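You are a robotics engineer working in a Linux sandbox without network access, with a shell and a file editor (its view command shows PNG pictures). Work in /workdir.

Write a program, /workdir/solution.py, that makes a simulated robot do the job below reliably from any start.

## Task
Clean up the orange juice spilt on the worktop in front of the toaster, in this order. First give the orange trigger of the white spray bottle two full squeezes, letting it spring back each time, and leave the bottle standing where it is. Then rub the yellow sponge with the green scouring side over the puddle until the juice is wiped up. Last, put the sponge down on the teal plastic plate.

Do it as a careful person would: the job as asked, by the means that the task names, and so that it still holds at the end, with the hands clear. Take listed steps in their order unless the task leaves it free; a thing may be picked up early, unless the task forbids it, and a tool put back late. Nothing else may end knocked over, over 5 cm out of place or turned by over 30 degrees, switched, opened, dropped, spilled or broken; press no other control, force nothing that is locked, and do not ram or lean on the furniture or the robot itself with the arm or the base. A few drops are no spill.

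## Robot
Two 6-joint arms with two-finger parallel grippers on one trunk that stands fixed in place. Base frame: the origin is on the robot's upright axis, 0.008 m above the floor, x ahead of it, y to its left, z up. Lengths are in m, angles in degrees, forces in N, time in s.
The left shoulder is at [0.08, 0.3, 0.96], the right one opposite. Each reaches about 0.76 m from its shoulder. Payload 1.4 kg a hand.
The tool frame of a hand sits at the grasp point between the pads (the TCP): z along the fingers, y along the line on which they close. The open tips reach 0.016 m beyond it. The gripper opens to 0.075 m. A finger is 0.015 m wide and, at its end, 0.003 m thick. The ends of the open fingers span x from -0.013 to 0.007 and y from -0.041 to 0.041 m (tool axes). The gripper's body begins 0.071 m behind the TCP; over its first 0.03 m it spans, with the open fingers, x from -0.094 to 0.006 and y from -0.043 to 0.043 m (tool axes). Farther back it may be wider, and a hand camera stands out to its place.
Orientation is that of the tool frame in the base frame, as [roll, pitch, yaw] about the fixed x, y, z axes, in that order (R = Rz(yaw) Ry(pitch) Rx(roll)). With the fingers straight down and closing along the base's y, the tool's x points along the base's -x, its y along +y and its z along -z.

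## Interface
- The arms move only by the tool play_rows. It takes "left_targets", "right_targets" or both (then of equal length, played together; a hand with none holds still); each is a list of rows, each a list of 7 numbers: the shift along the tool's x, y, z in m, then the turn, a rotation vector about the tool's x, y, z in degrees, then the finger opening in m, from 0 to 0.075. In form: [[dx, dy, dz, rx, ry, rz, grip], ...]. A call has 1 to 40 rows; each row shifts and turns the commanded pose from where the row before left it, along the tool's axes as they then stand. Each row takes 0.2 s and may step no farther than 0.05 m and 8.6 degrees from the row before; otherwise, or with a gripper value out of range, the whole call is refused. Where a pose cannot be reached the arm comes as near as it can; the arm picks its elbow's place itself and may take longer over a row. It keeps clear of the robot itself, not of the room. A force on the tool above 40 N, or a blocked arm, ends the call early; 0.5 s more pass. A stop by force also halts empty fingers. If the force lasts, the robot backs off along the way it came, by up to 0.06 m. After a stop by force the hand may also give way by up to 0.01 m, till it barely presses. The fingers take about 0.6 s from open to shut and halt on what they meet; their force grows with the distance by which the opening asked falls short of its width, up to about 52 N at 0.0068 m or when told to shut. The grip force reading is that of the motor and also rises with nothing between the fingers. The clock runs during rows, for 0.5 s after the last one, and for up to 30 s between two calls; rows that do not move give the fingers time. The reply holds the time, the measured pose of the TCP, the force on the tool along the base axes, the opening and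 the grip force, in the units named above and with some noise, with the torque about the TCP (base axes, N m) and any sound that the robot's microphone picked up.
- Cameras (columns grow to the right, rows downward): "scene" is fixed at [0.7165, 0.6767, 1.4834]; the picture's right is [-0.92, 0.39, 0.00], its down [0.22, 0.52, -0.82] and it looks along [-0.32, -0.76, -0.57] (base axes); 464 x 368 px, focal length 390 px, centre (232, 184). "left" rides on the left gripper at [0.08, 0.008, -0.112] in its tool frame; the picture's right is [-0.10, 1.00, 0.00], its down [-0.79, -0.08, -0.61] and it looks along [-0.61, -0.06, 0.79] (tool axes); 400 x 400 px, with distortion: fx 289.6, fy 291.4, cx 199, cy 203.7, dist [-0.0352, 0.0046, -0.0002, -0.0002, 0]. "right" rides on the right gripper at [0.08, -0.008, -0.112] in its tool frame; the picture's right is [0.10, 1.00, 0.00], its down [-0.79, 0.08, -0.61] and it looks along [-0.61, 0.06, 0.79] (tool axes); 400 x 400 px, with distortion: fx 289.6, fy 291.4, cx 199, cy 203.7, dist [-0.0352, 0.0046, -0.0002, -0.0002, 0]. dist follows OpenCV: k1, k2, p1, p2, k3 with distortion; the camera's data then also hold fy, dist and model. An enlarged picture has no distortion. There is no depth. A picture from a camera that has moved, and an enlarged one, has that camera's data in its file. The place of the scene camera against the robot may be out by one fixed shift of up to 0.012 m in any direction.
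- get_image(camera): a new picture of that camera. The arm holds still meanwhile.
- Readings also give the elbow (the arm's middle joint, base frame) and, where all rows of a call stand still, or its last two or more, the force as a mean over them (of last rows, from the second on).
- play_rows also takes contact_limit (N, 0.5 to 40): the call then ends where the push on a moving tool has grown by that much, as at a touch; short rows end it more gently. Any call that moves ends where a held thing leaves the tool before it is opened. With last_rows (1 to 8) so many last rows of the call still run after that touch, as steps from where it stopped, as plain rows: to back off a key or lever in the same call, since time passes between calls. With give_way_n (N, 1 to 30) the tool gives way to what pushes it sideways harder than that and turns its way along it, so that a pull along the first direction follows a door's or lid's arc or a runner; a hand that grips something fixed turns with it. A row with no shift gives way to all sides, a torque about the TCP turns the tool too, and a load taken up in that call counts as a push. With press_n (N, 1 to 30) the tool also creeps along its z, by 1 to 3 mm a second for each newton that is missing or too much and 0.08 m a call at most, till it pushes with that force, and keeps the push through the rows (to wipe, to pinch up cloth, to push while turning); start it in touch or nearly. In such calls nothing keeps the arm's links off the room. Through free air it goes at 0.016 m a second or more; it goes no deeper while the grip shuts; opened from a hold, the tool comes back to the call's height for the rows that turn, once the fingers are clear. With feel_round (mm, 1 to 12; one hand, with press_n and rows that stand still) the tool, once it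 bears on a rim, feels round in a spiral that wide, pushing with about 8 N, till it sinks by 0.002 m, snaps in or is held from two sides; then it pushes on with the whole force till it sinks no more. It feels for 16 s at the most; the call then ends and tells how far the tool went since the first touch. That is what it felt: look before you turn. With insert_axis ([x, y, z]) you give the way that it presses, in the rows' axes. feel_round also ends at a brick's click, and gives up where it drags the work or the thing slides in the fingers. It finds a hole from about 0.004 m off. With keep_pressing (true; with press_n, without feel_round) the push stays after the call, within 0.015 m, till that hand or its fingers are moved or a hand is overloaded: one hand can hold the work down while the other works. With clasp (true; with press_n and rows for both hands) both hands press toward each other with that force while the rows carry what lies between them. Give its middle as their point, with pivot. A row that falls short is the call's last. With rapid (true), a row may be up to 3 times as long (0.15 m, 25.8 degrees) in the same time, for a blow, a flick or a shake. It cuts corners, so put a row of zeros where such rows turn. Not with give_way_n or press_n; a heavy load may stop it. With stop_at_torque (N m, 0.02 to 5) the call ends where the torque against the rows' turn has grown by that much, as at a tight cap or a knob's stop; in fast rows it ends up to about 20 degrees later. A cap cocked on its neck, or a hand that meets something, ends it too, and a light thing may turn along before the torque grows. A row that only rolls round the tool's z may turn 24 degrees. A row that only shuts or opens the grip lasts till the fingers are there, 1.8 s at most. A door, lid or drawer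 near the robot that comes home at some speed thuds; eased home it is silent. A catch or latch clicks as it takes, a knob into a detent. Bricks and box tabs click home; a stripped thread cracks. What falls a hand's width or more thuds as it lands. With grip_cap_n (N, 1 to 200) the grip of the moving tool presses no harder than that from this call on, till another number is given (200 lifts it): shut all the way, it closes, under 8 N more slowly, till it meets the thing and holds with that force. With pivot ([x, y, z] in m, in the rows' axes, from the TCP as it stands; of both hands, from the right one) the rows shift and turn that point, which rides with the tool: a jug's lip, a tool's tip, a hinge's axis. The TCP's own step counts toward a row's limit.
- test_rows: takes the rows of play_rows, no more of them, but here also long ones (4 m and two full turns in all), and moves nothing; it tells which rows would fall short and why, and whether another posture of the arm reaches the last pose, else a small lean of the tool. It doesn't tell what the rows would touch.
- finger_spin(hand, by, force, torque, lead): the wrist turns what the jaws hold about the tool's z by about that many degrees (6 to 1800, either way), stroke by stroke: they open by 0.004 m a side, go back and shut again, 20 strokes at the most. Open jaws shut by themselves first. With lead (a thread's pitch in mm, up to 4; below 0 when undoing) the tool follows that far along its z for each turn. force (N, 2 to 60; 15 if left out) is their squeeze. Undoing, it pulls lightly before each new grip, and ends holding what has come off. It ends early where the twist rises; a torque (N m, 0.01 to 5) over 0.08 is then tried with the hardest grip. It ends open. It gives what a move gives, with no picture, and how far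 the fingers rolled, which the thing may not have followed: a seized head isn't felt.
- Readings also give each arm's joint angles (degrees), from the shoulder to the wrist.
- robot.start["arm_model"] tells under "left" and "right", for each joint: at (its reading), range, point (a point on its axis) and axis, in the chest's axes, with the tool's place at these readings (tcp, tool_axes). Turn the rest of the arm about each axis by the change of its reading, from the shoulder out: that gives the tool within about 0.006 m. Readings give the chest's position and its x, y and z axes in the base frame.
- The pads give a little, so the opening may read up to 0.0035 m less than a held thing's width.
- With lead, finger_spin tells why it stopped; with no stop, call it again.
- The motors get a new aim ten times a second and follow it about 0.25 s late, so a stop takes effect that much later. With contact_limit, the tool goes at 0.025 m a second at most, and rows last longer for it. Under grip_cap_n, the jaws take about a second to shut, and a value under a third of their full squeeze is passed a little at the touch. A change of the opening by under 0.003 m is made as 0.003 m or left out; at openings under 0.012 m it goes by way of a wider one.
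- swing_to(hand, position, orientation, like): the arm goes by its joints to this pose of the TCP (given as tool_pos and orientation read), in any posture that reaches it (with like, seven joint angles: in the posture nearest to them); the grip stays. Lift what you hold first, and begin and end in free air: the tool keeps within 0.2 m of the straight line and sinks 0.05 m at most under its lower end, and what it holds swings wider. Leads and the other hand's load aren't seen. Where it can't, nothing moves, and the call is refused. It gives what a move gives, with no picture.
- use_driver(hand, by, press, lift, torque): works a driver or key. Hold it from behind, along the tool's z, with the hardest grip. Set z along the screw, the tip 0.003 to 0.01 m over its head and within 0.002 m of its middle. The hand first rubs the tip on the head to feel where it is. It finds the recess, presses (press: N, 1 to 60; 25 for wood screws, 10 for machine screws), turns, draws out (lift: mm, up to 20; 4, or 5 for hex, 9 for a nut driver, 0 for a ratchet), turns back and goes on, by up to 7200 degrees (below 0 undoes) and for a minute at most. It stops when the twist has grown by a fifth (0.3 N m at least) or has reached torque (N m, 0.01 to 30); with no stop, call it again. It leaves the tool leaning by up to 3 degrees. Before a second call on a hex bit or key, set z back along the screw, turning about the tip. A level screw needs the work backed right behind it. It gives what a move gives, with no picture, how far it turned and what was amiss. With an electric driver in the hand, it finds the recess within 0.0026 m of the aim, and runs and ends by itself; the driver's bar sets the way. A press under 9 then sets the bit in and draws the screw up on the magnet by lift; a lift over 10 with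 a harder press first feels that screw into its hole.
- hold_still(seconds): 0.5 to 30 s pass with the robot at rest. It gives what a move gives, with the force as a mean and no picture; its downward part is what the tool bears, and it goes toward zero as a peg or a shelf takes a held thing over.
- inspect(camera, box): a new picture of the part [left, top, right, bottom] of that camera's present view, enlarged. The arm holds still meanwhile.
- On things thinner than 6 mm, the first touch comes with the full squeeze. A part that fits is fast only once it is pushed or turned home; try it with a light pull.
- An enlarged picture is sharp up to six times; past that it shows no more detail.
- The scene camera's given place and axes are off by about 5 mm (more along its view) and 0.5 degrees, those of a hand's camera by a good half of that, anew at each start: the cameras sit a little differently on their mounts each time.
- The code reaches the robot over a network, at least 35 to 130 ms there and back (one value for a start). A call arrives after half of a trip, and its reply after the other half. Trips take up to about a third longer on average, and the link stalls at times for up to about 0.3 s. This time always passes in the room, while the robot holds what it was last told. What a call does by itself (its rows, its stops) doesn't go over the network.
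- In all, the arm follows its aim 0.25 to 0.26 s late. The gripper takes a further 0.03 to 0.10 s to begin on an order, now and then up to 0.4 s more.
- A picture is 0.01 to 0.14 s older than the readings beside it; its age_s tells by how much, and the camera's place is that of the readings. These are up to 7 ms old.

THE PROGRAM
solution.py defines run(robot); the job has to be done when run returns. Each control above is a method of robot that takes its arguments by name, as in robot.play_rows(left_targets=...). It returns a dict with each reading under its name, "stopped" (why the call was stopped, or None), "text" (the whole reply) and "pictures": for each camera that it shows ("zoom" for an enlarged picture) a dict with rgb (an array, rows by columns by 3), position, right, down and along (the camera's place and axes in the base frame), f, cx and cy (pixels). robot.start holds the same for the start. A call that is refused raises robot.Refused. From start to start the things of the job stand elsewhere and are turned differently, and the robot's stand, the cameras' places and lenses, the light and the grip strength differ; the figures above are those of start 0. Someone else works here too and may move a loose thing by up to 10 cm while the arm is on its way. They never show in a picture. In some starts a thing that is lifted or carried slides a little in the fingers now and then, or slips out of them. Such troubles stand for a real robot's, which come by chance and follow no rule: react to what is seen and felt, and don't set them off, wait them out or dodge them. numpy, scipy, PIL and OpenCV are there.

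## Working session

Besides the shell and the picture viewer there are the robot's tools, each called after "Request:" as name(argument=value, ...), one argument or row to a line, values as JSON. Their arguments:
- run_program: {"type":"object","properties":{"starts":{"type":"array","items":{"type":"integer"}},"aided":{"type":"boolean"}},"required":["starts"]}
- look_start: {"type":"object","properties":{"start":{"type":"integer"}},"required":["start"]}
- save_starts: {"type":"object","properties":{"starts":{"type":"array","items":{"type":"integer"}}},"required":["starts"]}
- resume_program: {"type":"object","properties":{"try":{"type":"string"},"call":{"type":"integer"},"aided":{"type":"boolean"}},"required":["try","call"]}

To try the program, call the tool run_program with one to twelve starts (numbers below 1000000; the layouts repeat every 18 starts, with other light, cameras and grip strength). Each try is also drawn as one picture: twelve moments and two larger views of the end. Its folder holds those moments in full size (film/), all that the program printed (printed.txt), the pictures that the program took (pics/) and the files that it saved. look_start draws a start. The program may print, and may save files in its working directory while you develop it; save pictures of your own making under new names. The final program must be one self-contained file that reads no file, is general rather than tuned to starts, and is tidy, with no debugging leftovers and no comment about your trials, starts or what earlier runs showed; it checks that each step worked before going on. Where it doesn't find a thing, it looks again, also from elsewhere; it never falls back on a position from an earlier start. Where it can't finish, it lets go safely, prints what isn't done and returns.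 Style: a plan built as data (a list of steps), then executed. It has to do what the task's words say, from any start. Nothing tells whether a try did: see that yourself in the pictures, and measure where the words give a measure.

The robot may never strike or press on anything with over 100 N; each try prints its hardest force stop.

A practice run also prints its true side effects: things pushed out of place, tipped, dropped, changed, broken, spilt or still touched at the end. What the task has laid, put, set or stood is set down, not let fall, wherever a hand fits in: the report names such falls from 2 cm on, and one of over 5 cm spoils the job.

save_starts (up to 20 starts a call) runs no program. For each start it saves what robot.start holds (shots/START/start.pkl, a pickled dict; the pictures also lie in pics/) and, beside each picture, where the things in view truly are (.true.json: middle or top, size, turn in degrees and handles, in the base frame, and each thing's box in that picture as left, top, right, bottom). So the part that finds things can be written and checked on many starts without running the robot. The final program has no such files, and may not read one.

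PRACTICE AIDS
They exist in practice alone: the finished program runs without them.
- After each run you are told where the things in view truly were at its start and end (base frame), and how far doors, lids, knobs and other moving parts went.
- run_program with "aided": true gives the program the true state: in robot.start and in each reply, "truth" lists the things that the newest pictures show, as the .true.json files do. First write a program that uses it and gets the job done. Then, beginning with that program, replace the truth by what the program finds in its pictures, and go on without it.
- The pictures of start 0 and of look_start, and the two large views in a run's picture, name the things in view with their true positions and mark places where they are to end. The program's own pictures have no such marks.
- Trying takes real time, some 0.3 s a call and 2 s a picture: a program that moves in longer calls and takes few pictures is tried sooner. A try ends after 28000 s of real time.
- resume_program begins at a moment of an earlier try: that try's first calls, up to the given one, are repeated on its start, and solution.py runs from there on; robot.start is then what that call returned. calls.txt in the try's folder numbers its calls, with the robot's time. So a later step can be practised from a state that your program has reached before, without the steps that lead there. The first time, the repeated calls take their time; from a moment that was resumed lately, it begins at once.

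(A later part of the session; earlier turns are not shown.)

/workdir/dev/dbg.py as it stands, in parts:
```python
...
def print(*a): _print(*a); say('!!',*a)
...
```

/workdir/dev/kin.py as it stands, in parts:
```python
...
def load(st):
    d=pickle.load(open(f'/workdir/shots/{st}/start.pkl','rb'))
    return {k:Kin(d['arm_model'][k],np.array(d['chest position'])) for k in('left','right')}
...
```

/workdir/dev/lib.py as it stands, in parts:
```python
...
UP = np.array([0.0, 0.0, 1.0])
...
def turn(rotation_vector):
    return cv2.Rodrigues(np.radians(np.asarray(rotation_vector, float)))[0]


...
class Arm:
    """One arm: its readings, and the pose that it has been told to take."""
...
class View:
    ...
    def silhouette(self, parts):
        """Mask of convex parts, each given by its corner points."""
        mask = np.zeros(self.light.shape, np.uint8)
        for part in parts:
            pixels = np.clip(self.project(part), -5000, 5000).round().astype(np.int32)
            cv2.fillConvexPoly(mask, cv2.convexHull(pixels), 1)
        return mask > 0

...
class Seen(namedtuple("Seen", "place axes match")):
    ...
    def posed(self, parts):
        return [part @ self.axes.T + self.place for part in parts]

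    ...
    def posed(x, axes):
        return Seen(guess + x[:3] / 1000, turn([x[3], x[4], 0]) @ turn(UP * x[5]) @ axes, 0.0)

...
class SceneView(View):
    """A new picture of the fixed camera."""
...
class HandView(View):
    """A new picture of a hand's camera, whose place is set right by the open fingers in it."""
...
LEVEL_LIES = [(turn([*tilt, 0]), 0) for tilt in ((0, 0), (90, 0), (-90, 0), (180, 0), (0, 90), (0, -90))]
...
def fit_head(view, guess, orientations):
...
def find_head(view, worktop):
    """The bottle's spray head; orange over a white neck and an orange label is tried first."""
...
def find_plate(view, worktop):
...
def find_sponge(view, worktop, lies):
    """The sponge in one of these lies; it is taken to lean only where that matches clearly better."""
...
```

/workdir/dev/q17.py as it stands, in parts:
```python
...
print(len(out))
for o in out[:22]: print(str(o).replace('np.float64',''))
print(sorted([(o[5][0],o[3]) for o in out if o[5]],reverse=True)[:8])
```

Request:
run_program(
  starts=[300,301,302,303,304,305,306,307,308,309,310,311],
)

```text
start 300: the program ran to its end; ended at 186 s after 110 calls; force stops 0; side effects: none; picture: runs/030_start300/film.png
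truly, at the start (base frame, m): second spray bottle trigger middle [0.669, -0.127, 1.143], turned to -0.0 degrees (shut 0.0, open 20.0); sponge middle [0.509, 0.099, 0.934]; plastic plate middle [0.678, 0.245, 0.929], turned -163.0 degrees; spray bottle middle [0.648, -0.157, 1.053], turned -125.0 degrees; pot cupboard left door middle [0.511, 0.276, 0.49], turned to 0.0 degrees (shut 0.0, open 105.0); egg cup middle [0.802, -0.217, 0.945], turned -85.0 degrees; pot cupboard right door middle [0.545, -0.143, 0.49], turned to 0.0 degrees (shut 0.0, open 105.0)
truly, at the end (base frame, m): second spray bottle trigger middle [0.67, -0.124, 1.143], turned to -0.0 degrees (shut 0.0, open 20.0); sponge middle [0.681, 0.242, 0.943]; plastic plate middle [0.68, 0.245, 0.929], turned -163.0 degrees; spray bottle middle [0.649, -0.154, 1.053], turned -125.0 degrees
truly, parts that move: second spray bottle trigger turns from 0 (shut) to 20 (open) degrees: -0 at the start, -0 to 20 on the way, -0 at the end; pot cupboard left door turns from 0 (shut) to 105 (open) degrees: 0 at the start, 0 to 0 on the way, 0 at the end; pot cupboard right door turns from 0 (shut) to 105 (open) degrees: 0 at the start, 0 to 0 on the way, 0 at the end; right cancel key slides from 0 (shut) to 2 (open) mm: -0 at the start, -0 to -0 on the way, -0 at the end; right toaster lever slides from 0 (shut) to 68 (open) mm: -0 at the start, -0 to -0 on the way, -0 at the end; left cancel key slides from 0 (shut) to 2 (open) mm: -0 at the start, -0 to -0 on the way, -0 at the end; left toaster lever slides from 0 (shut) to 68 (open) mm: -0 at the start, -0 to -0 on the way, -0 at the end; left browning slider slides from 0 (shut) to 54 (open) mm: 27 at the start, 27 to 27 on the way, 27 at the end
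pick up the sponge: the sponge is not where it was seen
Done: sprayed twice, wiped up the juice and put the sponge on the plate.

start 301: the program ran to its end; ended at 143 s after 93 calls; force stops 0; side effects: none; picture: runs/030_start301/film.png
truly, at the start (base frame, m): second spray bottle trigger middle [0.563, -0.247, 1.128], turned to -0.0 degrees (shut 0.0, open 20.0); sponge middle [0.436, 0.044, 0.919]; plastic plate middle [0.485, 0.272, 0.914], turned -42.0 degrees; spray bottle middle [0.542, -0.277, 1.037], turned -126.0 degrees; egg cup middle [0.695, -0.338, 0.93], turned -86.0 degrees; pot cupboard right door middle [0.389, -0.271, 0.475], turned to 14.4 degrees (shut 0.0, open 105.0); pot cupboard left door middle [0.409, 0.158, 0.475], turned to 0.0 degrees (shut 0.0, open 105.0)
truly, at the end (base frame, m): second spray bottle trigger middle [0.563, -0.245, 1.128], turned to -0.0 degrees (shut 0.0, open 20.0); sponge middle [0.487, 0.273, 0.928]; plastic plate middle [0.486, 0.272, 0.914], turned -42.0 degrees; spray bottle middle [0.542, -0.275, 1.037], turned -126.0 degrees; egg cup middle [0.695, -0.338, 0.93], turned -86.0 degrees
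truly, parts that move: second spray bottle trigger turns from 0 (shut) to 20 (open) degrees: -0 at the start, -0 to 20 on the way, -0 at the end; pot cupboard right door turns from 0 (shut) to 105 (open) degrees: 14.4 at the start, 14.4 to 14.4 on the way, 14.4 at the end; pot cupboard left door turns from 0 (shut) to 105 (open) degrees: 0 at the start, 0 to 0 on the way, 0 at the end; right cancel key slides from 0 (shut) to 2 (open) mm: -0 at the start, -0 to -0 on the way, -0 at the end; left cancel key slides from 0 (shut) to 2 (open) mm: -0 at the start, -0 to -0 on the way, -0 at the end; right toaster lever slides from 0 (shut) to 68 (open) mm: -0 at the start, -0 to -0 on the way, -0 at the end; left toaster lever slides from 0 (shut) to 68 (open) mm: -0 at the start, -0 to -0 on the way, -0 at the end; left browning slider slides from 0 (shut) to 54 (open) mm: 27 at the start, 27 to 27 on the way, 27 at the end
Done: sprayed twice, wiped up the juice and put the sponge on the plate.

start 302: the program ran to its end; ended at 135 s after 93 calls; force stops 0; side effects: none; picture: runs/030_start302/film.png
truly, at the start (base frame, m): second spray bottle trigger middle [0.588, -0.146, 1.144], turned to -0.0 degrees (shut 0.0, open 20.0); sponge middle [0.525, 0.141, 0.935]; plastic plate middle [0.59, 0.364, 0.93], turned 89.0 degrees; spray bottle middle [0.568, -0.177, 1.054], turned -123.0 degrees; pot cupboard left door middle [0.415, 0.251, 0.491], turned to 0.0 degrees (shut 0.0, open 105.0); egg cup middle [0.723, -0.231, 0.947], turned -83.0 degrees; pot cupboard right door middle [0.421, -0.175, 0.491], turned to 12.5 degrees (shut 0.0, open 105.0); left browning slider middle [0.72, 0.157, 0.963], slid to 0.027 (shut 0.0, open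 0.054)
truly, at the end (base frame, m): second spray bottle trigger middle [0.586, -0.142, 1.144], turned to -0.0 degrees (shut 0.0, open 20.0); sponge middle [0.586, 0.365, 0.944]; plastic plate middle [0.59, 0.364, 0.93], turned 89.0 degrees; spray bottle middle [0.568, -0.174, 1.054], turned -120.0 degrees; egg cup middle [0.723, -0.231, 0.947], turned -83.0 degrees
truly, parts that move: second spray bottle trigger turns from 0 (shut) to 20 (open) degrees: -0 at the start, -0 to 20 on the way, -0 at the end; pot cupboard left door turns from 0 (shut) to 105 (open) degrees: 0 at the start, 0 to 0 on the way, 0 at the end; pot cupboard right door turns from 0 (shut) to 105 (open) degrees: 12.5 at the start, 12.5 to 12.5 on the way, 12.5 at the end; left browning slider slides from 0 (shut) to 54 (open) mm: 27 at the start, 27 to 27 on the way, 27 at the end; right browning slider slides from 0 (shut) to 54 (open) mm: 27 at the start, 27 to 27 on the way, 27 at the end; left cancel key slides from 0 (shut) to 2 (open) mm: -0 at the start, -0 to -0 on the way, -0 at the end; right toaster lever slides from 0 (shut) to 68 (open) mm: -0 at the start, -0 to -0 on the way, -0 at the end; left toaster lever slides from 0 (shut) to 68 (open) mm: -0 at the start, -0 to -0 on the way, -0 at the end
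Done: sprayed twice, wiped up the juice and put the sponge on the plate.

start 303: the program ran to its end; ended at 133 s after 94 calls; force stops 0; side effects: none; picture: runs/030_start303/film.png
truly, at the start (base frame, m): second spray bottle trigger middle [0.542, -0.226, 1.14], turned to -0.0 degrees (shut 0.0, open 20.0); sponge middle [0.515, 0.118, 0.931]; plastic plate middle [0.493, 0.341, 0.926], turned -95.0 degrees; spray bottle middle [0.52, -0.256, 1.05], turned -126.0 degrees; egg cup middle [0.673, -0.318, 0.943], turned -86.0 degrees; pot cupboard right door middle [0.418, -0.24, 0.487], turned to 0.0 degrees (shut 0.0, open 105.0)
truly, at the end (base frame, m): second spray bottle trigger middle [0.539, -0.222, 1.14], turned to -0.0 degrees (shut 0.0, open 20.0); sponge middle [0.486, 0.342, 0.94]; plastic plate middle [0.493, 0.341, 0.926], turned -95.0 degrees; spray bottle middle [0.519, -0.253, 1.05], turned -123.0 degrees; egg cup middle [0.673, -0.318, 0.943], turned -86.0 degrees
truly, parts that move: second spray bottle trigger turns from 0 (shut) to 20 (open) degrees: -0 at the start, -0 to 20 on the way, -0 at the end; pot cupboard right door turns from 0 (shut) to 105 (open) degrees: 0 at the start, 0 to 0 on the way, 0 at the end; right toaster lever slides from 0 (shut) to 68 (open) mm: -0 at the start, -0 to -0 on the way, -0 at the end; left browning slider slides from 0 (shut) to 54 (open) mm: 27 at the start, 27 to 27 on the way, 27 at the end; left toaster lever slides from 0 (shut) to 68 (open) mm: -0 at the start, -0 to -0 on the way, -0 at the end; right browning slider slides from 0 (shut) to 54 (open) mm: 27 at the start, 27 to 27 on the way, 27 at the end; timer start key slides from 0 (shut) to 2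 (open) mm: -0 at the start, -0 to -0 on the way, -0 at the end; add thirty seconds key slides from 0 (shut) to 2 (open) mm: -0 at the start, -0 to -0 on the way, -0 at the end
Done: sprayed twice, wiped up the juice and put the sponge on the plate.

start 304: the program ran to its end; ended at 122 s after 87 calls; force stops 0; side effects: none; picture: runs/030_start304/film.png
truly, at the start (base frame, m): second spray bottle trigger middle [0.5, -0.305, 1.129], turned to -0.0 degrees (shut 0.0, open 20.0); sponge middle [0.534, 0.016, 0.92]; plastic plate middle [0.538, 0.238, 0.915], turned 6.0 degrees; spray bottle middle [0.476, -0.333, 1.039], turned -131.0 degrees; egg cup middle [0.624, -0.407, 0.932], turned -91.0 degrees
truly, at the end (base frame, m): second spray bottle trigger middle [0.499, -0.304, 1.129], turned to -0.0 degrees (shut 0.0, open 20.0); sponge middle [0.538, 0.24, 0.929]; plastic plate middle [0.538, 0.238, 0.915], turned 6.0 degrees; spray bottle middle [0.476, -0.332, 1.039], turned -130.0 degrees; egg cup middle [0.624, -0.407, 0.932], turned -91.0 degrees; right browning slider middle [0.67, -0.157, 0.948], slid to 0.027 (shut 0.0, open 0.054)
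truly, parts that move: second spray bottle trigger turns from 0 (shut) to 20 (open) degrees: -0 at the start, -0 to 20 on the way, -0 at the end; right toaster lever slides from 0 (shut) to 68 (open) mm: -0 at the start, -0 to -0 on the way, -0 at the end; left browning slider slides from 0 (shut) to 54 (open) mm: 27 at the start, 27 to 27 on the way, 27 at the end; left toaster lever slides from 0 (shut) to 68 (open) mm: -0 at the start, -0 to -0 on the way, -0 at the end; right browning slider slides from 0 (shut) to 54 (open) mm: 27 at the start, 27 to 27 on the way, 27 at the end; timer clear key slides from 0 (shut) to 2 (open) mm: -0 at the start, -0 to -0 on the way, -0 at the end; timer start key slides from 0 (shut) to 2 (open) mm: -0 at the start, -0 to -0 on the way, -0 at the end; add thirty seconds key slides from 0 (shut) to 2 (open) mm: -0 at the start, -0 to -0 on the way, -0 at the end
Done: sprayed twice, wiped up the juice and put the sponge on the plate.

start 305: the program ran to its end; ended at 131 s after 87 calls; force stops 0; side effects: none; picture: runs/030_start305/film.png
truly, at the start (base frame, m): second spray bottle trigger middle [0.539, -0.174, 1.14], turned to -0.0 degrees (shut 0.0, open 20.0); sponge middle [0.548, 0.129, 0.931]; plastic plate middle [0.534, 0.355, 0.925], turned -24.0 degrees; spray bottle middle [0.513, -0.2, 1.049], turned -135.0 degrees; egg cup middle [0.654, -0.285, 0.942], turned -95.0 degrees; pot cupboard left door middle [0.393, 0.264, 0.487], turned to 17.6 degrees (shut 0.0, open 105.0); pot cupboard right door middle [0.415, -0.168, 0.487], turned to 0.0 degrees (shut 0.0, open 105.0)
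truly, at the end (base frame, m): second spray bottle trigger middle [0.541, -0.172, 1.14], turned to -0.0 degrees (shut 0.0, open 20.0); sponge middle [0.529, 0.356, 0.94]; plastic plate middle [0.534, 0.355, 0.925], turned -24.0 degrees; spray bottle middle [0.515, -0.197, 1.049], turned -136.0 degrees; egg cup middle [0.654, -0.285, 0.942], turned -95.0 degrees
truly, parts that move: second spray bottle trigger turns from 0 (shut) to 20 (open) degrees: -0 at the start, -0 to 20 on the way, -0 at the end; pot cupboard left door turns from 0 (shut) to 105 (open) degrees: 17.6 at the start, 17.6 to 17.6 on the way, 17.6 at the end; pot cupboard right door turns from 0 (shut) to 105 (open) degrees: 0 at the start, 0 to 0 on the way, 0 at the end; left browning slider slides from 0 (shut) to 54 (open) mm: 27 at the start, 27 to 27 on the way, 27 at the end; right toaster lever slides from 0 (shut) to 68 (open) mm: -0 at the start, -0 to -0 on the way, -0 at the end; left toaster lever slides from 0 (shut) to 68 (open) mm: -0 at the start, -0 to -0 on the way, -0 at the end; right browning slider slides from 0 (shut) to 54 (open) mm: 27 at the start, 27 to 27 on the way, 27 at the end
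Done: sprayed twice, wiped up the juice and put the sponge on the plate.

start 306: the program ran to its end; ended at 127 s after 85 calls; force stops 0; side effects: none; picture: runs/030_start306/film.png
truly, at the start (base frame, m): second spray bottle trigger middle [0.552, -0.285, 1.127], turned to -0.0 degrees (shut 0.0, open 20.0); sponge middle [0.433, -0.009, 0.918]; plastic plate middle [0.623, 0.242, 0.913], turned 7.0 degrees; spray bottle middle [0.528, -0.313, 1.037], turned -130.0 degrees; egg cup middle [0.676, -0.386, 0.929], turned -90.0 degrees; pot cupboard right door middle [0.427, -0.291, 0.474], turned to 0.0 degrees (shut 0.0, open 105.0)
truly, at the end (base frame, m): second spray bottle trigger middle [0.554, -0.283, 1.127], turned to -0.0 degrees (shut 0.0, open 20.0); sponge middle [0.619, 0.243, 0.927]; plastic plate middle [0.623, 0.242, 0.913], turned 7.0 degrees; spray bottle middle [0.53, -0.31, 1.037], turned -131.0 degrees; egg cup middle [0.676, -0.386, 0.929], turned -90.0 degrees
truly, parts that move: second spray bottle trigger turns from 0 (shut) to 20 (open) degrees: -0 at the start, -0 to 20 on the way, -0 at the end; pot cupboard right door turns from 0 (shut) to 105 (open) degrees: 0 at the start, 0 to 0 on the way, 0 at the end; right browning slider slides from 0 (shut) to 54 (open) mm: 27 at the start, 27 to 27 on the way, 27 at the end; right toaster lever slides from 0 (shut) to 68 (open) mm: -0 at the start, -0 to -0 on the way, -0 at the end; left browning slider slides from 0 (shut) to 54 (open) mm: 27 at the start, 27 to 27 on the way, 27 at the end; left toaster lever slides from 0 (shut) to 68 (open) mm: -0 at the start, -0 to -0 on the way, -0 at the end
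Done: sprayed twice, wiped up the juice and put the sponge on the plate.

start 307: the program ran to its end; ended at 129 s after 86 calls; force stops 0; side effects: none; picture: runs/030_start307/film.png
truly, at the start (base frame, m): sponge middle [0.563, -0.001, 0.936]; plastic plate middle [0.652, 0.252, 0.931], turned 36.0 degrees; spray bottle middle [0.526, -0.313, 1.054], turned -132.0 degrees; egg cup middle [0.672, -0.39, 0.947], turned -92.0 degrees; pot cupboard right door middle [0.372, -0.291, 0.492], turned to 15.0 degrees (shut 0.0, open 105.0); pot cupboard left door middle [0.439, 0.133, 0.492], turned to 0.0 degrees (shut 0.0, open 105.0)
truly, at the end (base frame, m): second spray bottle trigger middle [0.554, -0.282, 1.145], turned to -0.0 degrees (shut 0.0, open 20.0); sponge middle [0.65, 0.258, 0.945]; plastic plate middle [0.655, 0.252, 0.931], turned 36.0 degrees; spray bottle middle [0.529, -0.308, 1.054], turned -133.0 degrees; egg cup middle [0.672, -0.39, 0.947], turned -92.0 degrees
truly, parts that move: pot cupboard right door turns from 0 (shut) to 105 (open) degrees: 15 at the start, 15 to 15 on the way, 15 at the end; pot cupboard left door turns from 0 (shut) to 105 (open) degrees: 0 at the start, 0 to 0 on the way, 0 at the end; second spray bottle trigger turns from 0 (shut) to 20 (open) degrees: -0 at the start, -0 to 20 on the way, -0 at the end; left toaster lever slides from 0 (shut) to 68 (open) mm: -0 at the start, -0 to -0 on the way, -0 at the end; left browning slider slides from 0 (shut) to 54 (open) mm: 27 at the start, 27 to 27 on the way, 27 at the end; right browning slider slides from 0 (shut) to 54 (open) mm: 27 at the start, 27 to 27 on the way, 27 at the end; right toaster lever slides from 0 (shut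) to 68 (open) mm: -0 at the start, -0 to -0 on the way, -0 at the end
Done: sprayed twice, wiped up the juice and put the sponge on the plate.

start 308: the program ran to its end; ended at 148 s after 103 calls; force stops 0; side effects: none; picture: runs/030_start308/film.png
truly, at the start (base frame, m): second spray bottle trigger middle [0.55, -0.26, 1.127], turned to -0.0 degrees (shut 0.0, open 20.0); sponge middle [0.585, 0.05, 0.918]; plastic plate middle [0.556, 0.251, 0.913], turned 138.0 degrees; spray bottle middle [0.528, -0.289, 1.037], turned -127.0 degrees; egg cup middle [0.68, -0.354, 0.929], turned -87.0 degrees; pot cupboard right door middle [0.426, -0.272, 0.474], turned to 0.0 degrees (shut 0.0, open 105.0); pot cupboard left door middle [0.405, 0.148, 0.474], turned to 0.0 degrees (shut 0.0, open 105.0)
truly, at the end (base frame, m): second spray bottle trigger middle [0.551, -0.258, 1.127], turned to -0.0 degrees (shut 0.0, open 20.0); sponge middle [0.548, 0.248, 0.927]; plastic plate middle [0.556, 0.251, 0.913], turned 138.0 degrees; spray bottle middle [0.529, -0.287, 1.037], turned -127.0 degrees; egg cup middle [0.68, -0.354, 0.929], turned -87.0 degrees
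truly, parts that move: second spray bottle trigger turns from 0 (shut) to 20 (open) degrees: -0 at the start, -0 to 20 on the way, -0 at the end; pot cupboard right door turns from 0 (shut) to 105 (open) degrees: 0 at the start, 0 to 0 on the way, 0 at the end; pot cupboard left door turns from 0 (shut) to 105 (open) degrees: 0 at the start, 0 to 0 on the way, 0 at the end; right browning slider slides from 0 (shut) to 54 (open) mm: 27 at the start, 27 to 27 on the way, 27 at the end; left browning slider slides from 0 (shut) to 54 (open) mm: 27 at the start, 27 to 27 on the way, 27 at the end; right toaster lever slides from 0 (shut) to 68 (open) mm: -0 at the start, -0 to -0 on the way, -0 at the end; left toaster lever slides from 0 (shut) to 68 (open) mm: -0 at the start, -0 to -0 on the way, -0 at the end; timer clear key slides from 0 (shut) to 2 (open) mm: -0 at the start, -0 to -0 on the way, -0 at the end
Done: sprayed twice, wiped up the juice and put the sponge on the plate.

start 309: the program ran to its end; ended at 132 s after 93 calls; force stops 0; side effects: none; picture: runs/030_start309/film.png
truly, at the start (base frame, m): second spray bottle trigger middle [0.573, -0.157, 1.126], turned to -0.0 degrees (shut 0.0, open 20.0); sponge middle [0.554, 0.184, 0.917]; plastic plate middle [0.545, 0.363, 0.912], turned -169.0 degrees; spray bottle middle [0.552, -0.187, 1.035], turned -125.0 degrees; egg cup middle [0.706, -0.246, 0.928], turned -85.0 degrees; pot cupboard left door middle [0.413, 0.246, 0.473], turned to 0.0 degrees (shut 0.0, open 105.0); left browning slider middle [0.716, 0.141, 0.945], slid to 0.027 (shut 0.0, open 0.054)
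truly, at the end (base frame, m): second spray bottle trigger middle [0.574, -0.153, 1.126], turned to -0.0 degrees (shut 0.0, open 20.0); sponge middle [0.546, 0.36, 0.926]; plastic plate middle [0.547, 0.363, 0.912], turned -169.0 degrees; spray bottle middle [0.553, -0.183, 1.036], turned -125.0 degrees; egg cup middle [0.706, -0.246, 0.928], turned -85.0 degrees
truly, parts that move: second spray bottle trigger turns from 0 (shut) to 20 (open) degrees: -0 at the start, -0 to 20 on the way, -0 at the end; pot cupboard left door turns from 0 (shut) to 105 (open) degrees: 0 at the start, 0 to 0 on the way, 0 at the end; left browning slider slides from 0 (shut) to 54 (open) mm: 27 at the start, 27 to 27 on the way, 27 at the end; right toaster lever slides from 0 (shut) to 68 (open) mm: -0 at the start, -0 to -0 on the way, -0 at the end; left toaster lever slides from 0 (shut) to 68 (open) mm: -0 at the start, -0 to -0 on the way, -0 at the end; right browning slider slides from 0 (shut) to 54 (open) mm: 27 at the start, 27 to 27 on the way, 27 at the end; timer start key slides from 0 (shut) to 2 (open) mm: -0 at the start, -0 to -0 on the way, -0 at the end; add thirty seconds key slides from 0 (shut) to 2 (open) mm: -0 at the start, -0 to -0 on the way, -0 at the end
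Done: sprayed twice, wiped up the juice and put the sponge on the plate.

start 310: the program ran to its end; ended at 125 s after 84 calls; force stops 0; side effects: none; picture: runs/030_start310/film.png
truly, at the start (base frame, m): second spray bottle trigger middle [0.531, -0.264, 1.141], turned to -0.0 degrees (shut 0.0, open 20.0); sponge middle [0.469, 0.018, 0.932]; plastic plate middle [0.557, 0.298, 0.927], turned -27.0 degrees; spray bottle middle [0.507, -0.292, 1.051], turned -130.0 degrees; egg cup middle [0.656, -0.363, 0.943], turned -90.0 degrees; pot cupboard right door middle [0.406, -0.27, 0.488], turned to 0.0 degrees (shut 0.0, open 105.0); pot cupboard left door middle [0.349, 0.157, 0.488], turned to 15.8 degrees (shut 0.0, open 105.0)
truly, at the end (base frame, m): second spray bottle trigger middle [0.532, -0.261, 1.141], turned to -0.0 degrees (shut 0.0, open 20.0); sponge middle [0.551, 0.303, 0.941]; plastic plate middle [0.557, 0.298, 0.927], turned -27.0 degrees; spray bottle middle [0.509, -0.289, 1.051], turned -130.0 degrees; egg cup middle [0.656, -0.363, 0.943], turned -90.0 degrees
truly, parts that move: second spray bottle trigger turns from 0 (shut) to 20 (open) degrees: -0 at the start, -0 to 20 on the way, -0 at the end; pot cupboard right door turns from 0 (shut) to 105 (open) degrees: 0 at the start, 0 to 0 on the way, 0 at the end; pot cupboard left door turns from 0 (shut) to 105 (open) degrees: 15.8 at the start, 15.8 to 15.8 on the way, 15.8 at the end; right toaster lever slides from 0 (shut) to 68 (open) mm: -0 at the start, -0 to -0 on the way, -0 at the end; left toaster lever slides from 0 (shut) to 68 (open) mm: -0 at the start, -0 to -0 on the way, -0 at the end; right browning slider slides from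 0 (shut) to 54 (open) mm: 27 at the start, 27 to 27 on the way, 27 at the end; left browning slider slides from 0 (shut) to 54 (open) mm: 27 at the start, 27 to 27 on the way, 27 at the end; timer clear key slides from 0 (shut) to 2 (open) mm: -0 at the start, -0 to -0 on the way, -0 at the end
Done: sprayed twice, wiped up the juice and put the sponge on the plate.

start 311: the program ran to its end; ended at 166 s after 102 calls; force stops 0; side effects: none; picture: runs/030_start311/film.png
truly, at the start (base frame, m): second spray bottle trigger middle [0.55, -0.267, 1.132], turned to -0.0 degrees (shut 0.0, open 20.0); sponge middle [0.64, 0.03, 0.923]; plastic plate middle [0.608, 0.226, 0.917], turned 167.0 degrees; spray bottle middle [0.524, -0.293, 1.041], turned -135.0 degrees; egg cup middle [0.666, -0.378, 0.934], turned -95.0 degrees; pot cupboard right door middle [0.426, -0.262, 0.479], turned to 0.0 degrees (shut 0.0, open 105.0)
truly, at the end (base frame, m): second spray bottle trigger middle [0.555, -0.262, 1.132], turned to -0.0 degrees (shut 0.0, open 20.0); sponge middle [0.609, 0.231, 0.932]; plastic plate middle [0.609, 0.226, 0.917], turned 167.0 degrees; spray bottle middle [0.529, -0.288, 1.041], turned -135.0 degrees; egg cup middle [0.666, -0.378, 0.934], turned -95.0 degrees
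truly, parts that move: second spray bottle trigger turns from 0 (shut) to 20 (open) degrees: -0 at the start, -0 to 20 on the way, -0 at the end; pot cupboard right door turns from 0 (shut) to 105 (open) degrees: 0 at the start, 0 to 0 on the way, 0 at the end; right browning slider slides from 0 (shut) to 54 (open) mm: 27 at the start, 27 to 27 on the way, 27 at the end; left browning slider slides from 0 (shut) to 54 (open) mm: 27 at the start, 27 to 27 on the way, 27 at the end; right toaster lever slides from 0 (shut) to 68 (open) mm: -0 at the start, -0 to -0 on the way, -0 at the end; left toaster lever slides from 0 (shut) to 68 (open) mm: -0 at the start, -0 to -0 on the way, -0 at the end; timer clear key slides from 0 (shut) to 2 (open) mm: -0 at the start, -0 to -0 on the way, -0 at the end; timer start key slides from 0 (shut) to 2 (open) mm: -0 at the start, -0 to -0 on the way, -0 at the end
bring a hand to the spray head: the spray head is not where it was seen
Done: sprayed twice, wiped up the juice and put the sponge on the plate.
```

```bash
cd /workdir/runs; head -30 030_start311/calls.txt | cut -c1-120; ls 030_start311/pics | grep png | tr '\n' ' '; echo; sed -n '34,80p' 030_start300/calls.txt | cut -c1-120; ls 030_start300/pics | grep png | tr '\n' ' '; ls 030_start300/film; cat ../dev/tile.py
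```

```text
1 1.6 s play_rows
2 3.8 s play_rows
3 5.4 s play_rows
4 7.6 s play_rows
5 7.7 s get_image
6 7.8 s inspect
7 8.0 s get_image
8 8.1 s inspect
9 8.5 s get_image
10 8.6 s inspect
11 9.9 s get_image
12 10.1 s get_image
13 10.2 s inspect
14 19.9 s play_rows
15 21.1 s play_rows
16 21.1 s get_image
17 30.4 s play_rows
18 31.7 s play_rows
19 31.8 s get_image
20 31.9 s inspect
21 41.8 s play_rows
22 43.0 s play_rows
23 43.1 s get_image
24 46.1 s play_rows
25 46.9 s play_rows
26 47.0 s get_image
27 48.7 s play_rows
28 48.8 s get_image
29 52.0 s play_rows
30 53.6 s play_rows
000_left.png 000_right.png 000_scene.png 006_scene.png 007_zoom.png 008_scene.png 009_zoom.png 010_scene.png 011_zoom.png 012_scene.png 013_scene.png 014_zoom.png 018_right.png 022_scene.png 023_zoom.png 027_right.png 031_right.png 033_right.png 038_right.png 041_right.png 047_right.png 054_scene.png 055_zoom.png 057_right.png 058_zoom.png 059_scene.png 060_zoom.png 061_scene.png 062_zoom.png 064_left.png 067_left.png 074_left.png 077_left.png 079_left.png 081_left.png 086_scene.png 087_zoom.png 099_right.png 100_zoom.png 101_scene.png 102_zoom.png 105_scene.png 106_zoom.png 109_left.png 115_scene.png 116_zoom.png 117_scene.png 118_zoom.png 
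34 41.6 s play_rows
35 41.6 s get_image
36 42.9 s play_rows
37 43.8 s play_rows
38 44.6 s play_rows
39 45.3 s play_rows
40 46.1 s play_rows
41 46.1 s get_image
42 48.1 s play_rows
43 49.4 s play_rows
44 58.0 s play_rows
45 58.1 s get_image
46 58.1 s inspect
47 61.4 s play_rows
48 61.5 s get_image
49 61.9 s inspect
50 62.0 s get_image
51 62.1 s inspect
52 62.2 s get_image
53 62.3 s inspect
54 64.9 s play_rows
55 65.0 s get_image
56 67.9 s play_rows
57 67.9 s get_image
58 76.2 s play_rows
59 76.3 s get_image
60 85.1 s play_rows
61 85.9 s play_rows
62 85.9 s get_image
63 93.4 s play_rows
64 95.8 s play_rows
65 95.8 s get_image
66 95.9 s inspect
67 96.0 s get_image
68 96.0 s inspect
69 98.7 s play_rows
70 98.7 s get_image
71 101.5 s play_rows
72 101.6 s get_image
73 109.8 s play_rows
74 109.9 s get_image
75 117.7 s play_rows
76 117.8 s get_image
77 125.2 s play_rows
78 126.7 s play_rows
79 128.1 s play_rows
80 129.2 s play_rows
000_left.png 000_right.png 000_scene.png 006_scene.png 007_zoom.png 008_scene.png 009_zoom.png 010_scene.png 011_zoom.png 012_scene.png 013_scene.png 014_zoom.png 017_right.png 020_right.png 022_right.png 025_right.png 027_right.png 032_right.png 034_right.png 040_right.png 047_right.png 053_scene.png 054_zoom.png 056_right.png 057_zoom.png 058_scene.png 059_zoom.png 060_scene.png 061_zoom.png 063_left.png 066_left.png 069_left.png 073_left.png 077_scene.png 078_zoom.png 079_scene.png 080_zoom.png 082_left.png 085_left.png 088_left.png 091_left.png 097_scene.png 098_zoom.png 110_right.png 111_zoom.png 112_scene.png 113_zoom.png 116_scene.png 117_zoom.png 120_left.png 126_scene.png 127_zoom.png 128_scene.png 129_zoom.png 00_0s.png
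01_10s.png
02_21s.png
03_38s.png
04_58s.png
05_62s.png
06_93s.png
07_102s.png
08_125s.png
09_152s.png
10_173s.png
11_186s.png
import sys,cv2,numpy as np,glob,os
out=sys.argv[1]; cols=int(sys.argv[2]); sz=int(sys.argv[3]); fs=sys.argv[4:]
ims=[]
for f in fs:
    im=cv2.imread(f); h,w=im.shape[:2]; k=sz/max(h,w); im=cv2.resize(im,(int(w*k),int(h*k)),interpolation=cv2.INTER_AREA if k<1 else cv2.INTER_CUBIC)
    c=np.zeros((sz,sz,3),np.uint8); c[:im.shape[0],:im.shape[1]]=im
    p=f.split('/'); lab=(p[-3].split('_')[-1][5:]+' ' if len(p)>2 else '')+p[-1][:-4]
    cv2.putText(c,lab,(3,14),0,0.45,(0,255,0),1); ims.append(c)
while len(ims)%cols: ims.append(np.zeros_like(ims[0]))
cv2.imwrite(out,np.vstack([np.hstack(ims[i:i+cols]) for i in range(0,len(ims),cols)]))
```

```bash
cd /workdir/runs; python3 ../dev/tile.py ../dev/t.png 4 380 030_start311/pics/{014_zoom,018_right,023_zoom,027_right}.png 030_start300/pics/{063,066,069,073,082,085,088,091}_left.png; python3 ../dev/tile.py ../dev/t2.png 4 400 $(for d in 030_*; do ls $d/film/11_*; done)
```

```text
(no output)
```

View /workdir/dev/t.png

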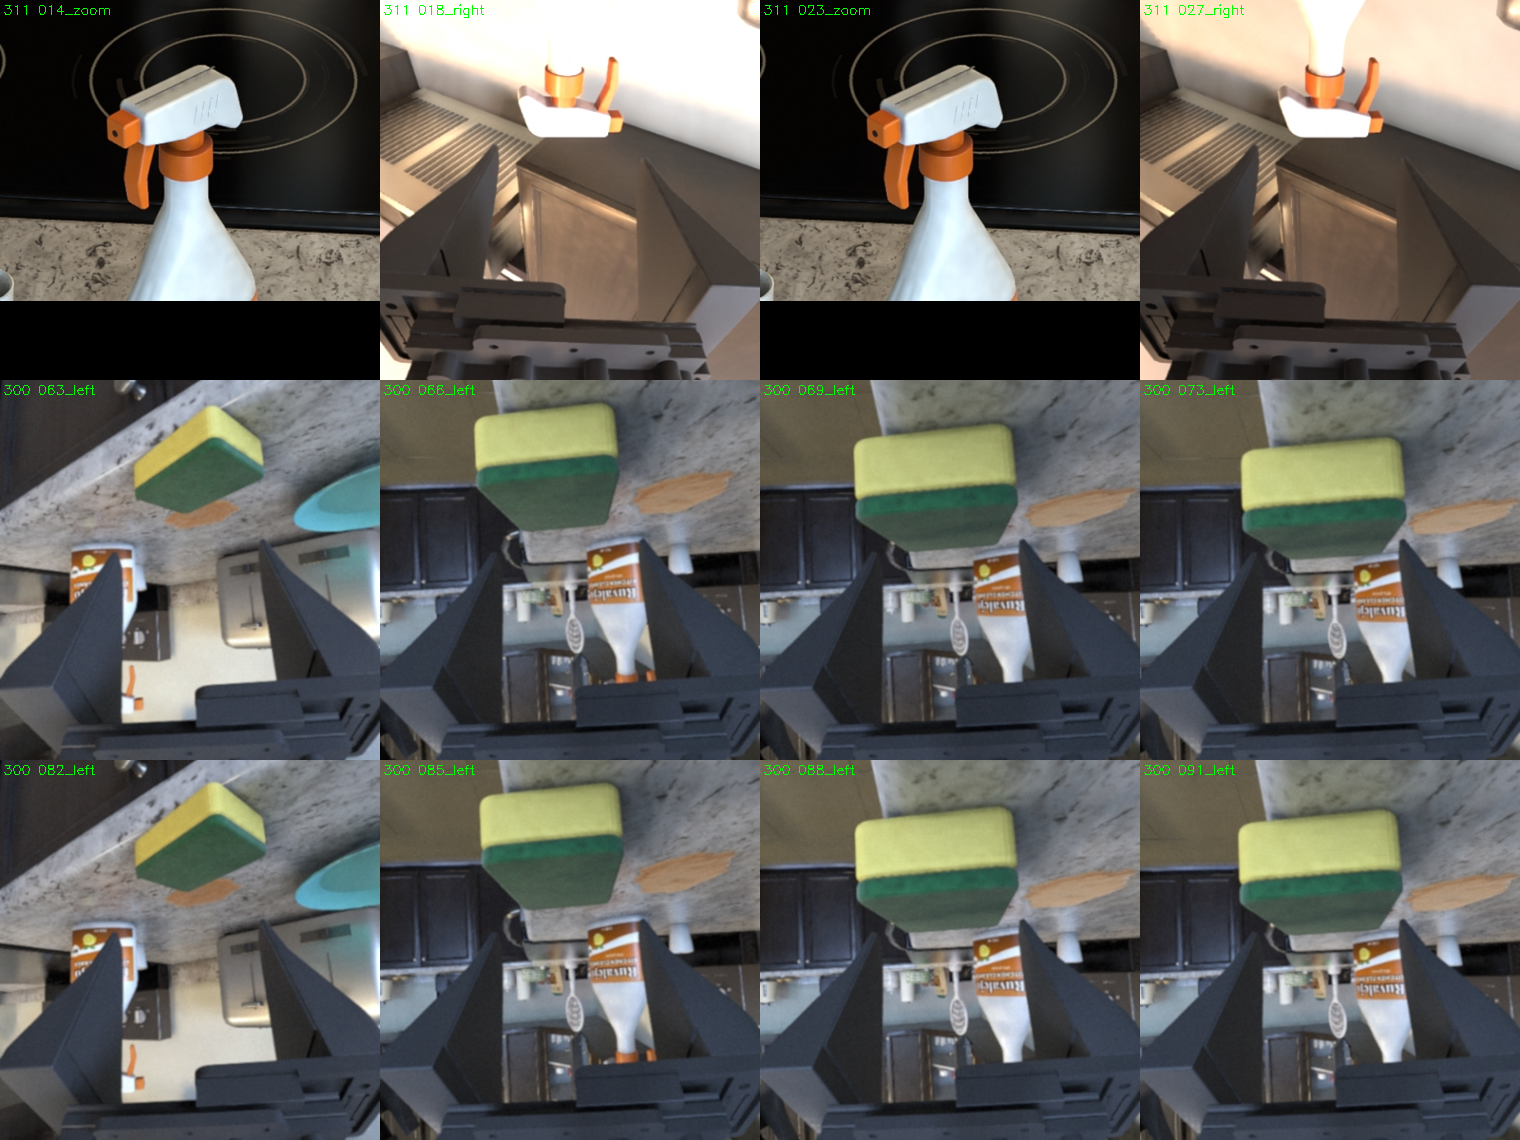

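View /workdir/dev/t2.png

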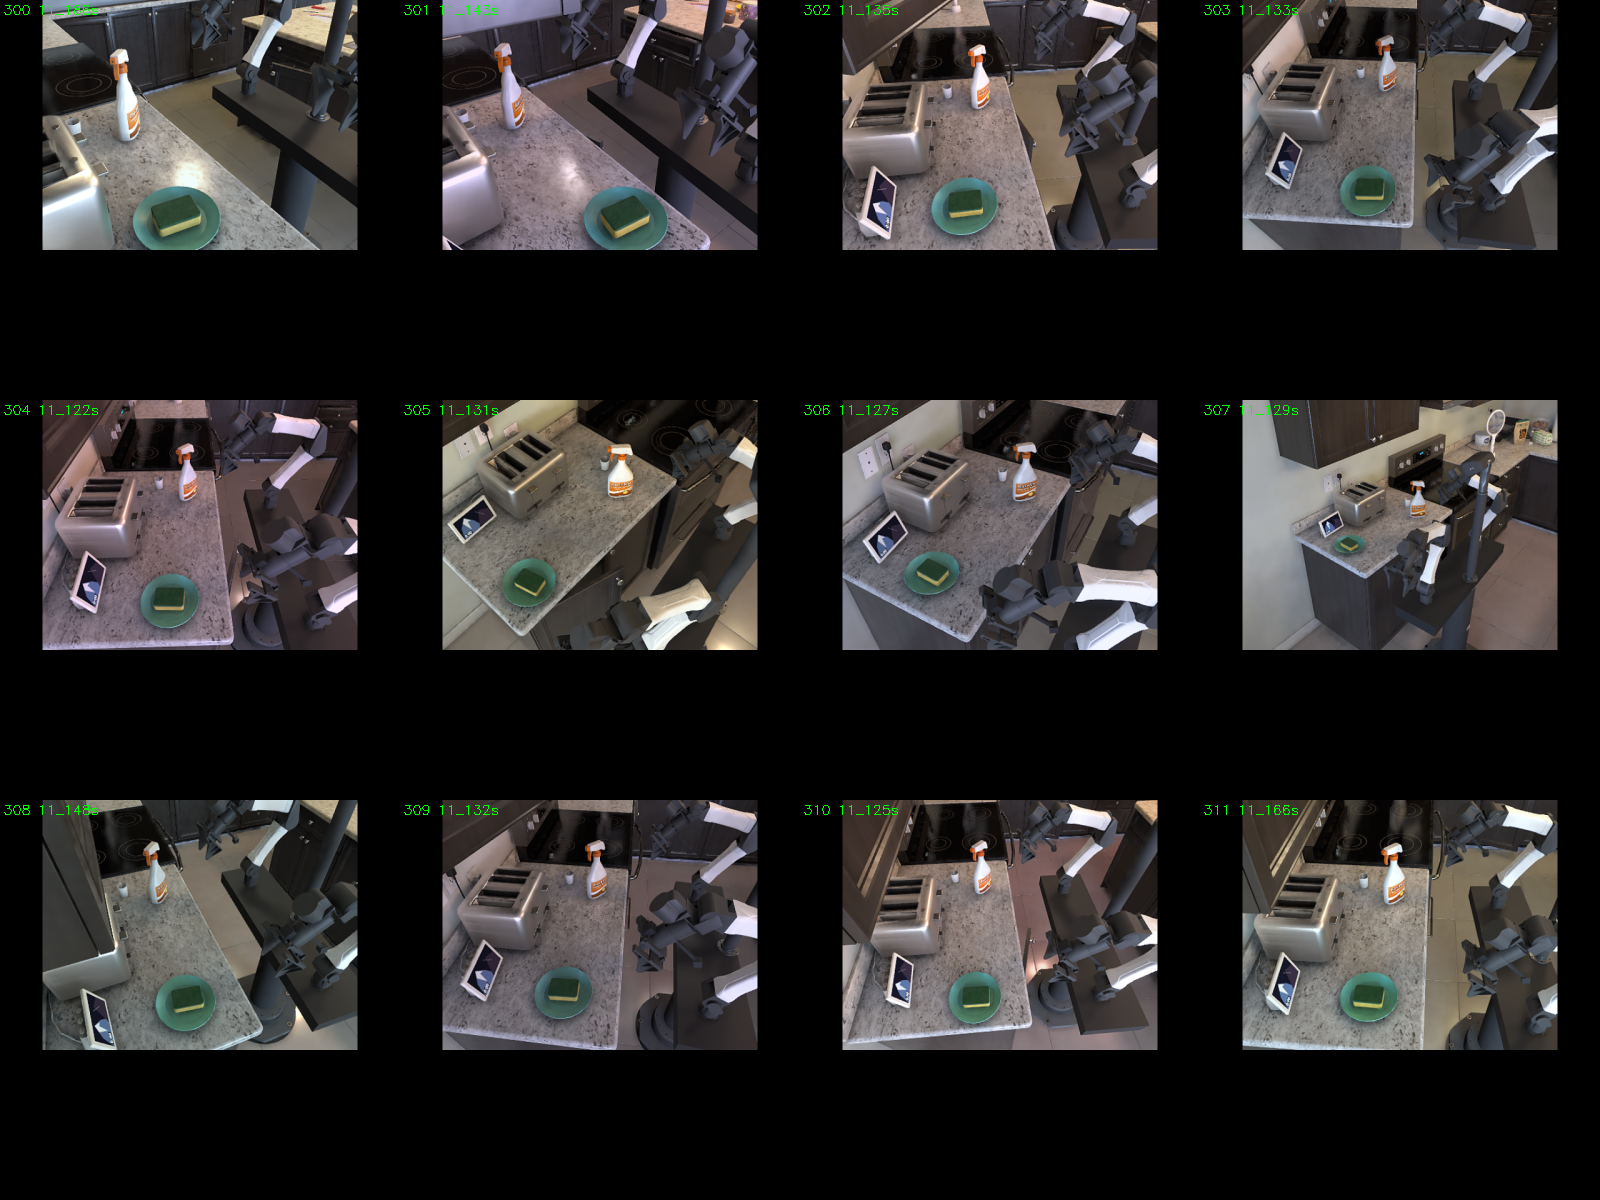

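```bash
cd /workdir/dev; cat ../runs/030_start311/pics/018_right.json; echo; cat > mock.py <<'EOF'
import json,pickle,glob,cv2,numpy as np,lib
from lib import *
np.set_printoptions(suppress=True,linewidth=200,precision=4)
S=pickle.load(open('/workdir/shots/0/start.pkl','rb'))
def pic(f):
    j=json.load(open(f[:-4]+'.json')); j['rgb']=cv2.imread(f)[...,::-1].copy(); return j
class R:
    start=S
    def __init__(s,fs): s.fs=list(fs)
    def get_image(s,camera): return {'pictures':{camera:pic(s.fs.pop(0))}}
    def inspect(s,camera,box): return {'pictures':{'zoom':pic(s.fs.pop(0))}}
def hand(f,arm=None,more=()):
    side='left' if 'left' in f else 'right'
    a0=Arm(R([]),side); p0=S['pictures'][side]; A0=np.column_stack([p0['right'],p0['down'],p0['along']])
    arm=arm or a0
    p=pic(f); A=np.column_stack([p['right'],p['down'],p['along']]); M=A@A0.T
    u,_,vt=np.linalg.svd(M); M=u@vt
    pl,ax=np.array(p['position'])+M@(a0.place-p0['position']),M@a0.axes
    arm.place,arm.axes=pl,ax; arm.robot=R([f,*more])
    return HandView(arm)
_fit=lib.fit_shape; LOG=[]; V=[1]
def fs(view,shape,masks,guess,ors,*a):
    g=lib.GOOD_MATCH; lib.GOOD_MATCH=-1; f=_fit(view,shape,masks,guess,ors,*a); lib.GOOD_MATCH=g
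    LOG.append((view,shape,masks,f))
    if V[0]: print('  fit',f and (f.place,round(f.heading,1),f.axes[:,2].round(2),round(f.match,2)))
    return f if f and f.match>g else None
lib.fit_shape=fs
def draw(entry):
    view,shape,masks,f=entry; im=np.clip(np.exp(view.logs)-8,0,255).astype(np.uint8)[...,::-1].copy()
    for m,c in zip(masks.values(),((255,0,0),(0,0,255))): cv2.drawContours(im,cv2.findContours(m.astype(np.uint8),cv2.RETR_LIST,1)[0],-1,c,1)
    if f:
        for parts in shape.parts.values(): cv2.drawContours(im,cv2.findContours(view.silhouette(f.posed(parts)).astype(np.uint8),cv2.RETR_LIST,1)[0],-1,(0,255,0),1)
    return im
EOF
cat > q18.py <<'EOF'
from mock import *
d='/workdir/runs/030_start311/pics/'
pl=find_plate(SceneView(R([d+'008_scene.png',d+'009_zoom.png']),[]),.91); h=find_head(SceneView(R([d+'013_scene.png',d+'014_zoom.png']),[]),pl.place[2])
ims=[]
for f in ('018','027'):
    v=hand(d+f+'_right.png'); print(v.cast); fit_head(v,h.place,[turn(UP*h.heading)]); ims.append(draw(LOG[-1]))
d='/workdir/runs/030_start300/pics/'
pl=find_plate(SceneView(R([d+'008_scene.png',d+'009_zoom.png']),[]),.91); arm=None
for f in ('063','066','069','073','088','091'):
    v=hand(d+f+'_left.png',arm); arm=v.arm; print(f,v.cast); n=len(LOG); s=find_sponge(v,pl.place[2],LEVEL_LIES)
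    if f in('069','073'): ims+=[draw(e) for e in LOG[n:n+3]]
while len(ims)%4: ims.append(ims[0]*0)
cv2.imwrite('t.png',np.vstack([np.hstack(ims[i:i+4]) for i in range(0,len(ims),4)]))
EOF
python3 q18.py | sed 's/np.float64//; s/array//g' | cut -c1-110 | awk '/^  fit/{n++; if(n>5) next} !/^  fit/{n=0} {print}'
```

```text
{"position": [0.3447, -0.165, 1.017], "right": [0.5545, 0.8281, -0.0825], "down": [-0.5664, 0.4481, 0.6916], "along": [0.6097, -0.3368, 0.7175], "f": 289.6, "cx": 199.0, "cy": 203.7, "fy": 291.4, "dist": [-0.0352, 0.0046, -0.0002, -0.0002, 0], "model": "radial", "age_s": 0.1}
  fit (([0.6003, 0.2346, 0.9124]), 0.2, ([-0.,  0.,  1.]), (0.99))
  fit (([ 0.5107, -0.287 ,  1.1158]), 44.6, ([-0., -0.,  1.]), (0.94))
(np.float32(0.007320404), np.float32(-0.012816429))
  fit (([ 0.5492, -0.2993,  1.1195]), 51.1, ([0.  , 0.04, 1.  ]), (0.42))
(np.float32(0.08586931), np.float32(-0.10923338))
  fit (([ 0.5432, -0.2941,  1.1163]), 46.9, ([-0.03,  0.05,  1.  ]), (0.8))
  fit (([0.6796, 0.2407, 0.92  ]), -0.4, ([-0.01,  0.01,  1.  ]), (0.99))
063 (np.float32(0.004105091), np.float32(-0.0059871674))
  fit (([0.514 , 0.0958, 0.9383]), 106.0, ([-0.  ,  0.01,  1.  ]), (0.97))
066 (np.float32(-0.010173321), np.float32(0.016837835))
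  fit (([0.5095, 0.0968, 0.9347]), 105.5, ([-0.01,  0.  ,  1.  ]), (0.82))
  fit (([0.5126, 0.0612, 0.9263]), 108.9, ([-0.02, -0.01,  1.  ]), (0.58))
  fit (([0.513 , 0.0586, 0.9256]), 108.8, ([-0.02, -0.02,  1.  ]), (0.56))
  fit (([0.5032, 0.0859, 0.9225]), 19.4, ([ 0.33, -0.94,  0.01]), (0.43))
  fit (([ 0.5435, -0.0909,  0.8842]), -168.3, ([-0.2 ,  0.98,  0.  ]), (0.41))
069 (np.float32(-0.019221067), np.float32(0.018441916))
  fit (([0.508 , 0.0953, 0.9349]), 105.5, ([-0.01,  0.  ,  1.  ]), (0.81))
  fit (([0.5125, 0.0771, 0.9342]), 107.3, ([-0.  , -0.05,  1.  ]), (0.52))
  fit (([0.5183, 0.0272, 0.9187]), 22.1, ([-0.06, -0.01,  1.  ]), (0.41))
  fit (([0.5078, 0.0744, 0.9193]), 16.4, ([ 0.28, -0.96,  0.  ]), (0.4))
  fit (([0.5155, 0.2079, 0.9377]), 15.7, ([ 0.27, -0.96,  0.01]), (0.04))
073 (np.float32(-0.02012968), np.float32(0.015257359))
  fit (([0.5082, 0.0958, 0.9357]), 105.6, ([-0.01,  0.  ,  1.  ]), (0.8))
  fit (([ 0.6387, -0.221 ,  0.8868]), 108.3, ([ 0.02, -0.04,  1.  ]), (0.7))
  fit (([0.511 , 0.0714, 0.9191]), 13.2, ([ 0.23, -0.97, -0.01]), (0.41))
  fit (([ 0.647 , -0.1589,  0.9362]), -163.1, ([-0.29,  0.96, -0.  ]), (0.14))
  fit (([0.511 , 0.0715, 0.9191]), -167.2, ([ 0.22, -0.98, -0.01]), (0.41))
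088 (np.float32(-0.019163132), np.float32(0.018245697))
  fit (([0.508 , 0.0959, 0.9347]), 105.5, ([-0.01,  0.  ,  1.  ]), (0.81))
  fit (([ 0.4953, -0.1484,  0.8729]), 85.5, ([ 0.05, -0.03,  1.  ]), (0.69))
  fit (([ 0.5495, -0.2305,  0.8815]), 9.4, ([-0.02, -0.04,  1.  ]), (0.77))
  fit (([0.5088, 0.0732, 0.9186]), 16.4, ([ 0.28, -0.96, -0.  ]), (0.43))
  fit (([ 0.5094, -0.3528,  0.8437]), 3.6, ([ 0.06, -1.  , -0.04]), (0.49))
091 (np.float32(-0.01908207), np.float32(0.016111374))
  fit (([0.5086, 0.0964, 0.9355]), 105.6, ([-0.01,  0.  ,  1.  ]), (0.82))
  fit (([ 0.5103, -0.1489,  0.8715]), 2.5, ([ 0.04, -0.05,  1.  ]), (0.46))
  fit (([ 0.588 , -0.1456,  0.8967]), 14.1, ([ 0.02, -0.02,  1.  ]), (0.35))
  fit (([0.5103, 0.0737, 0.9193]), 15.6, ([ 0.27, -0.96,  0.  ]), (0.41))
  fit (([ 0.4721, -0.1692,  0.9095]), 53.3, ([ 0.8 , -0.6 , -0.02]), (0.19))
```

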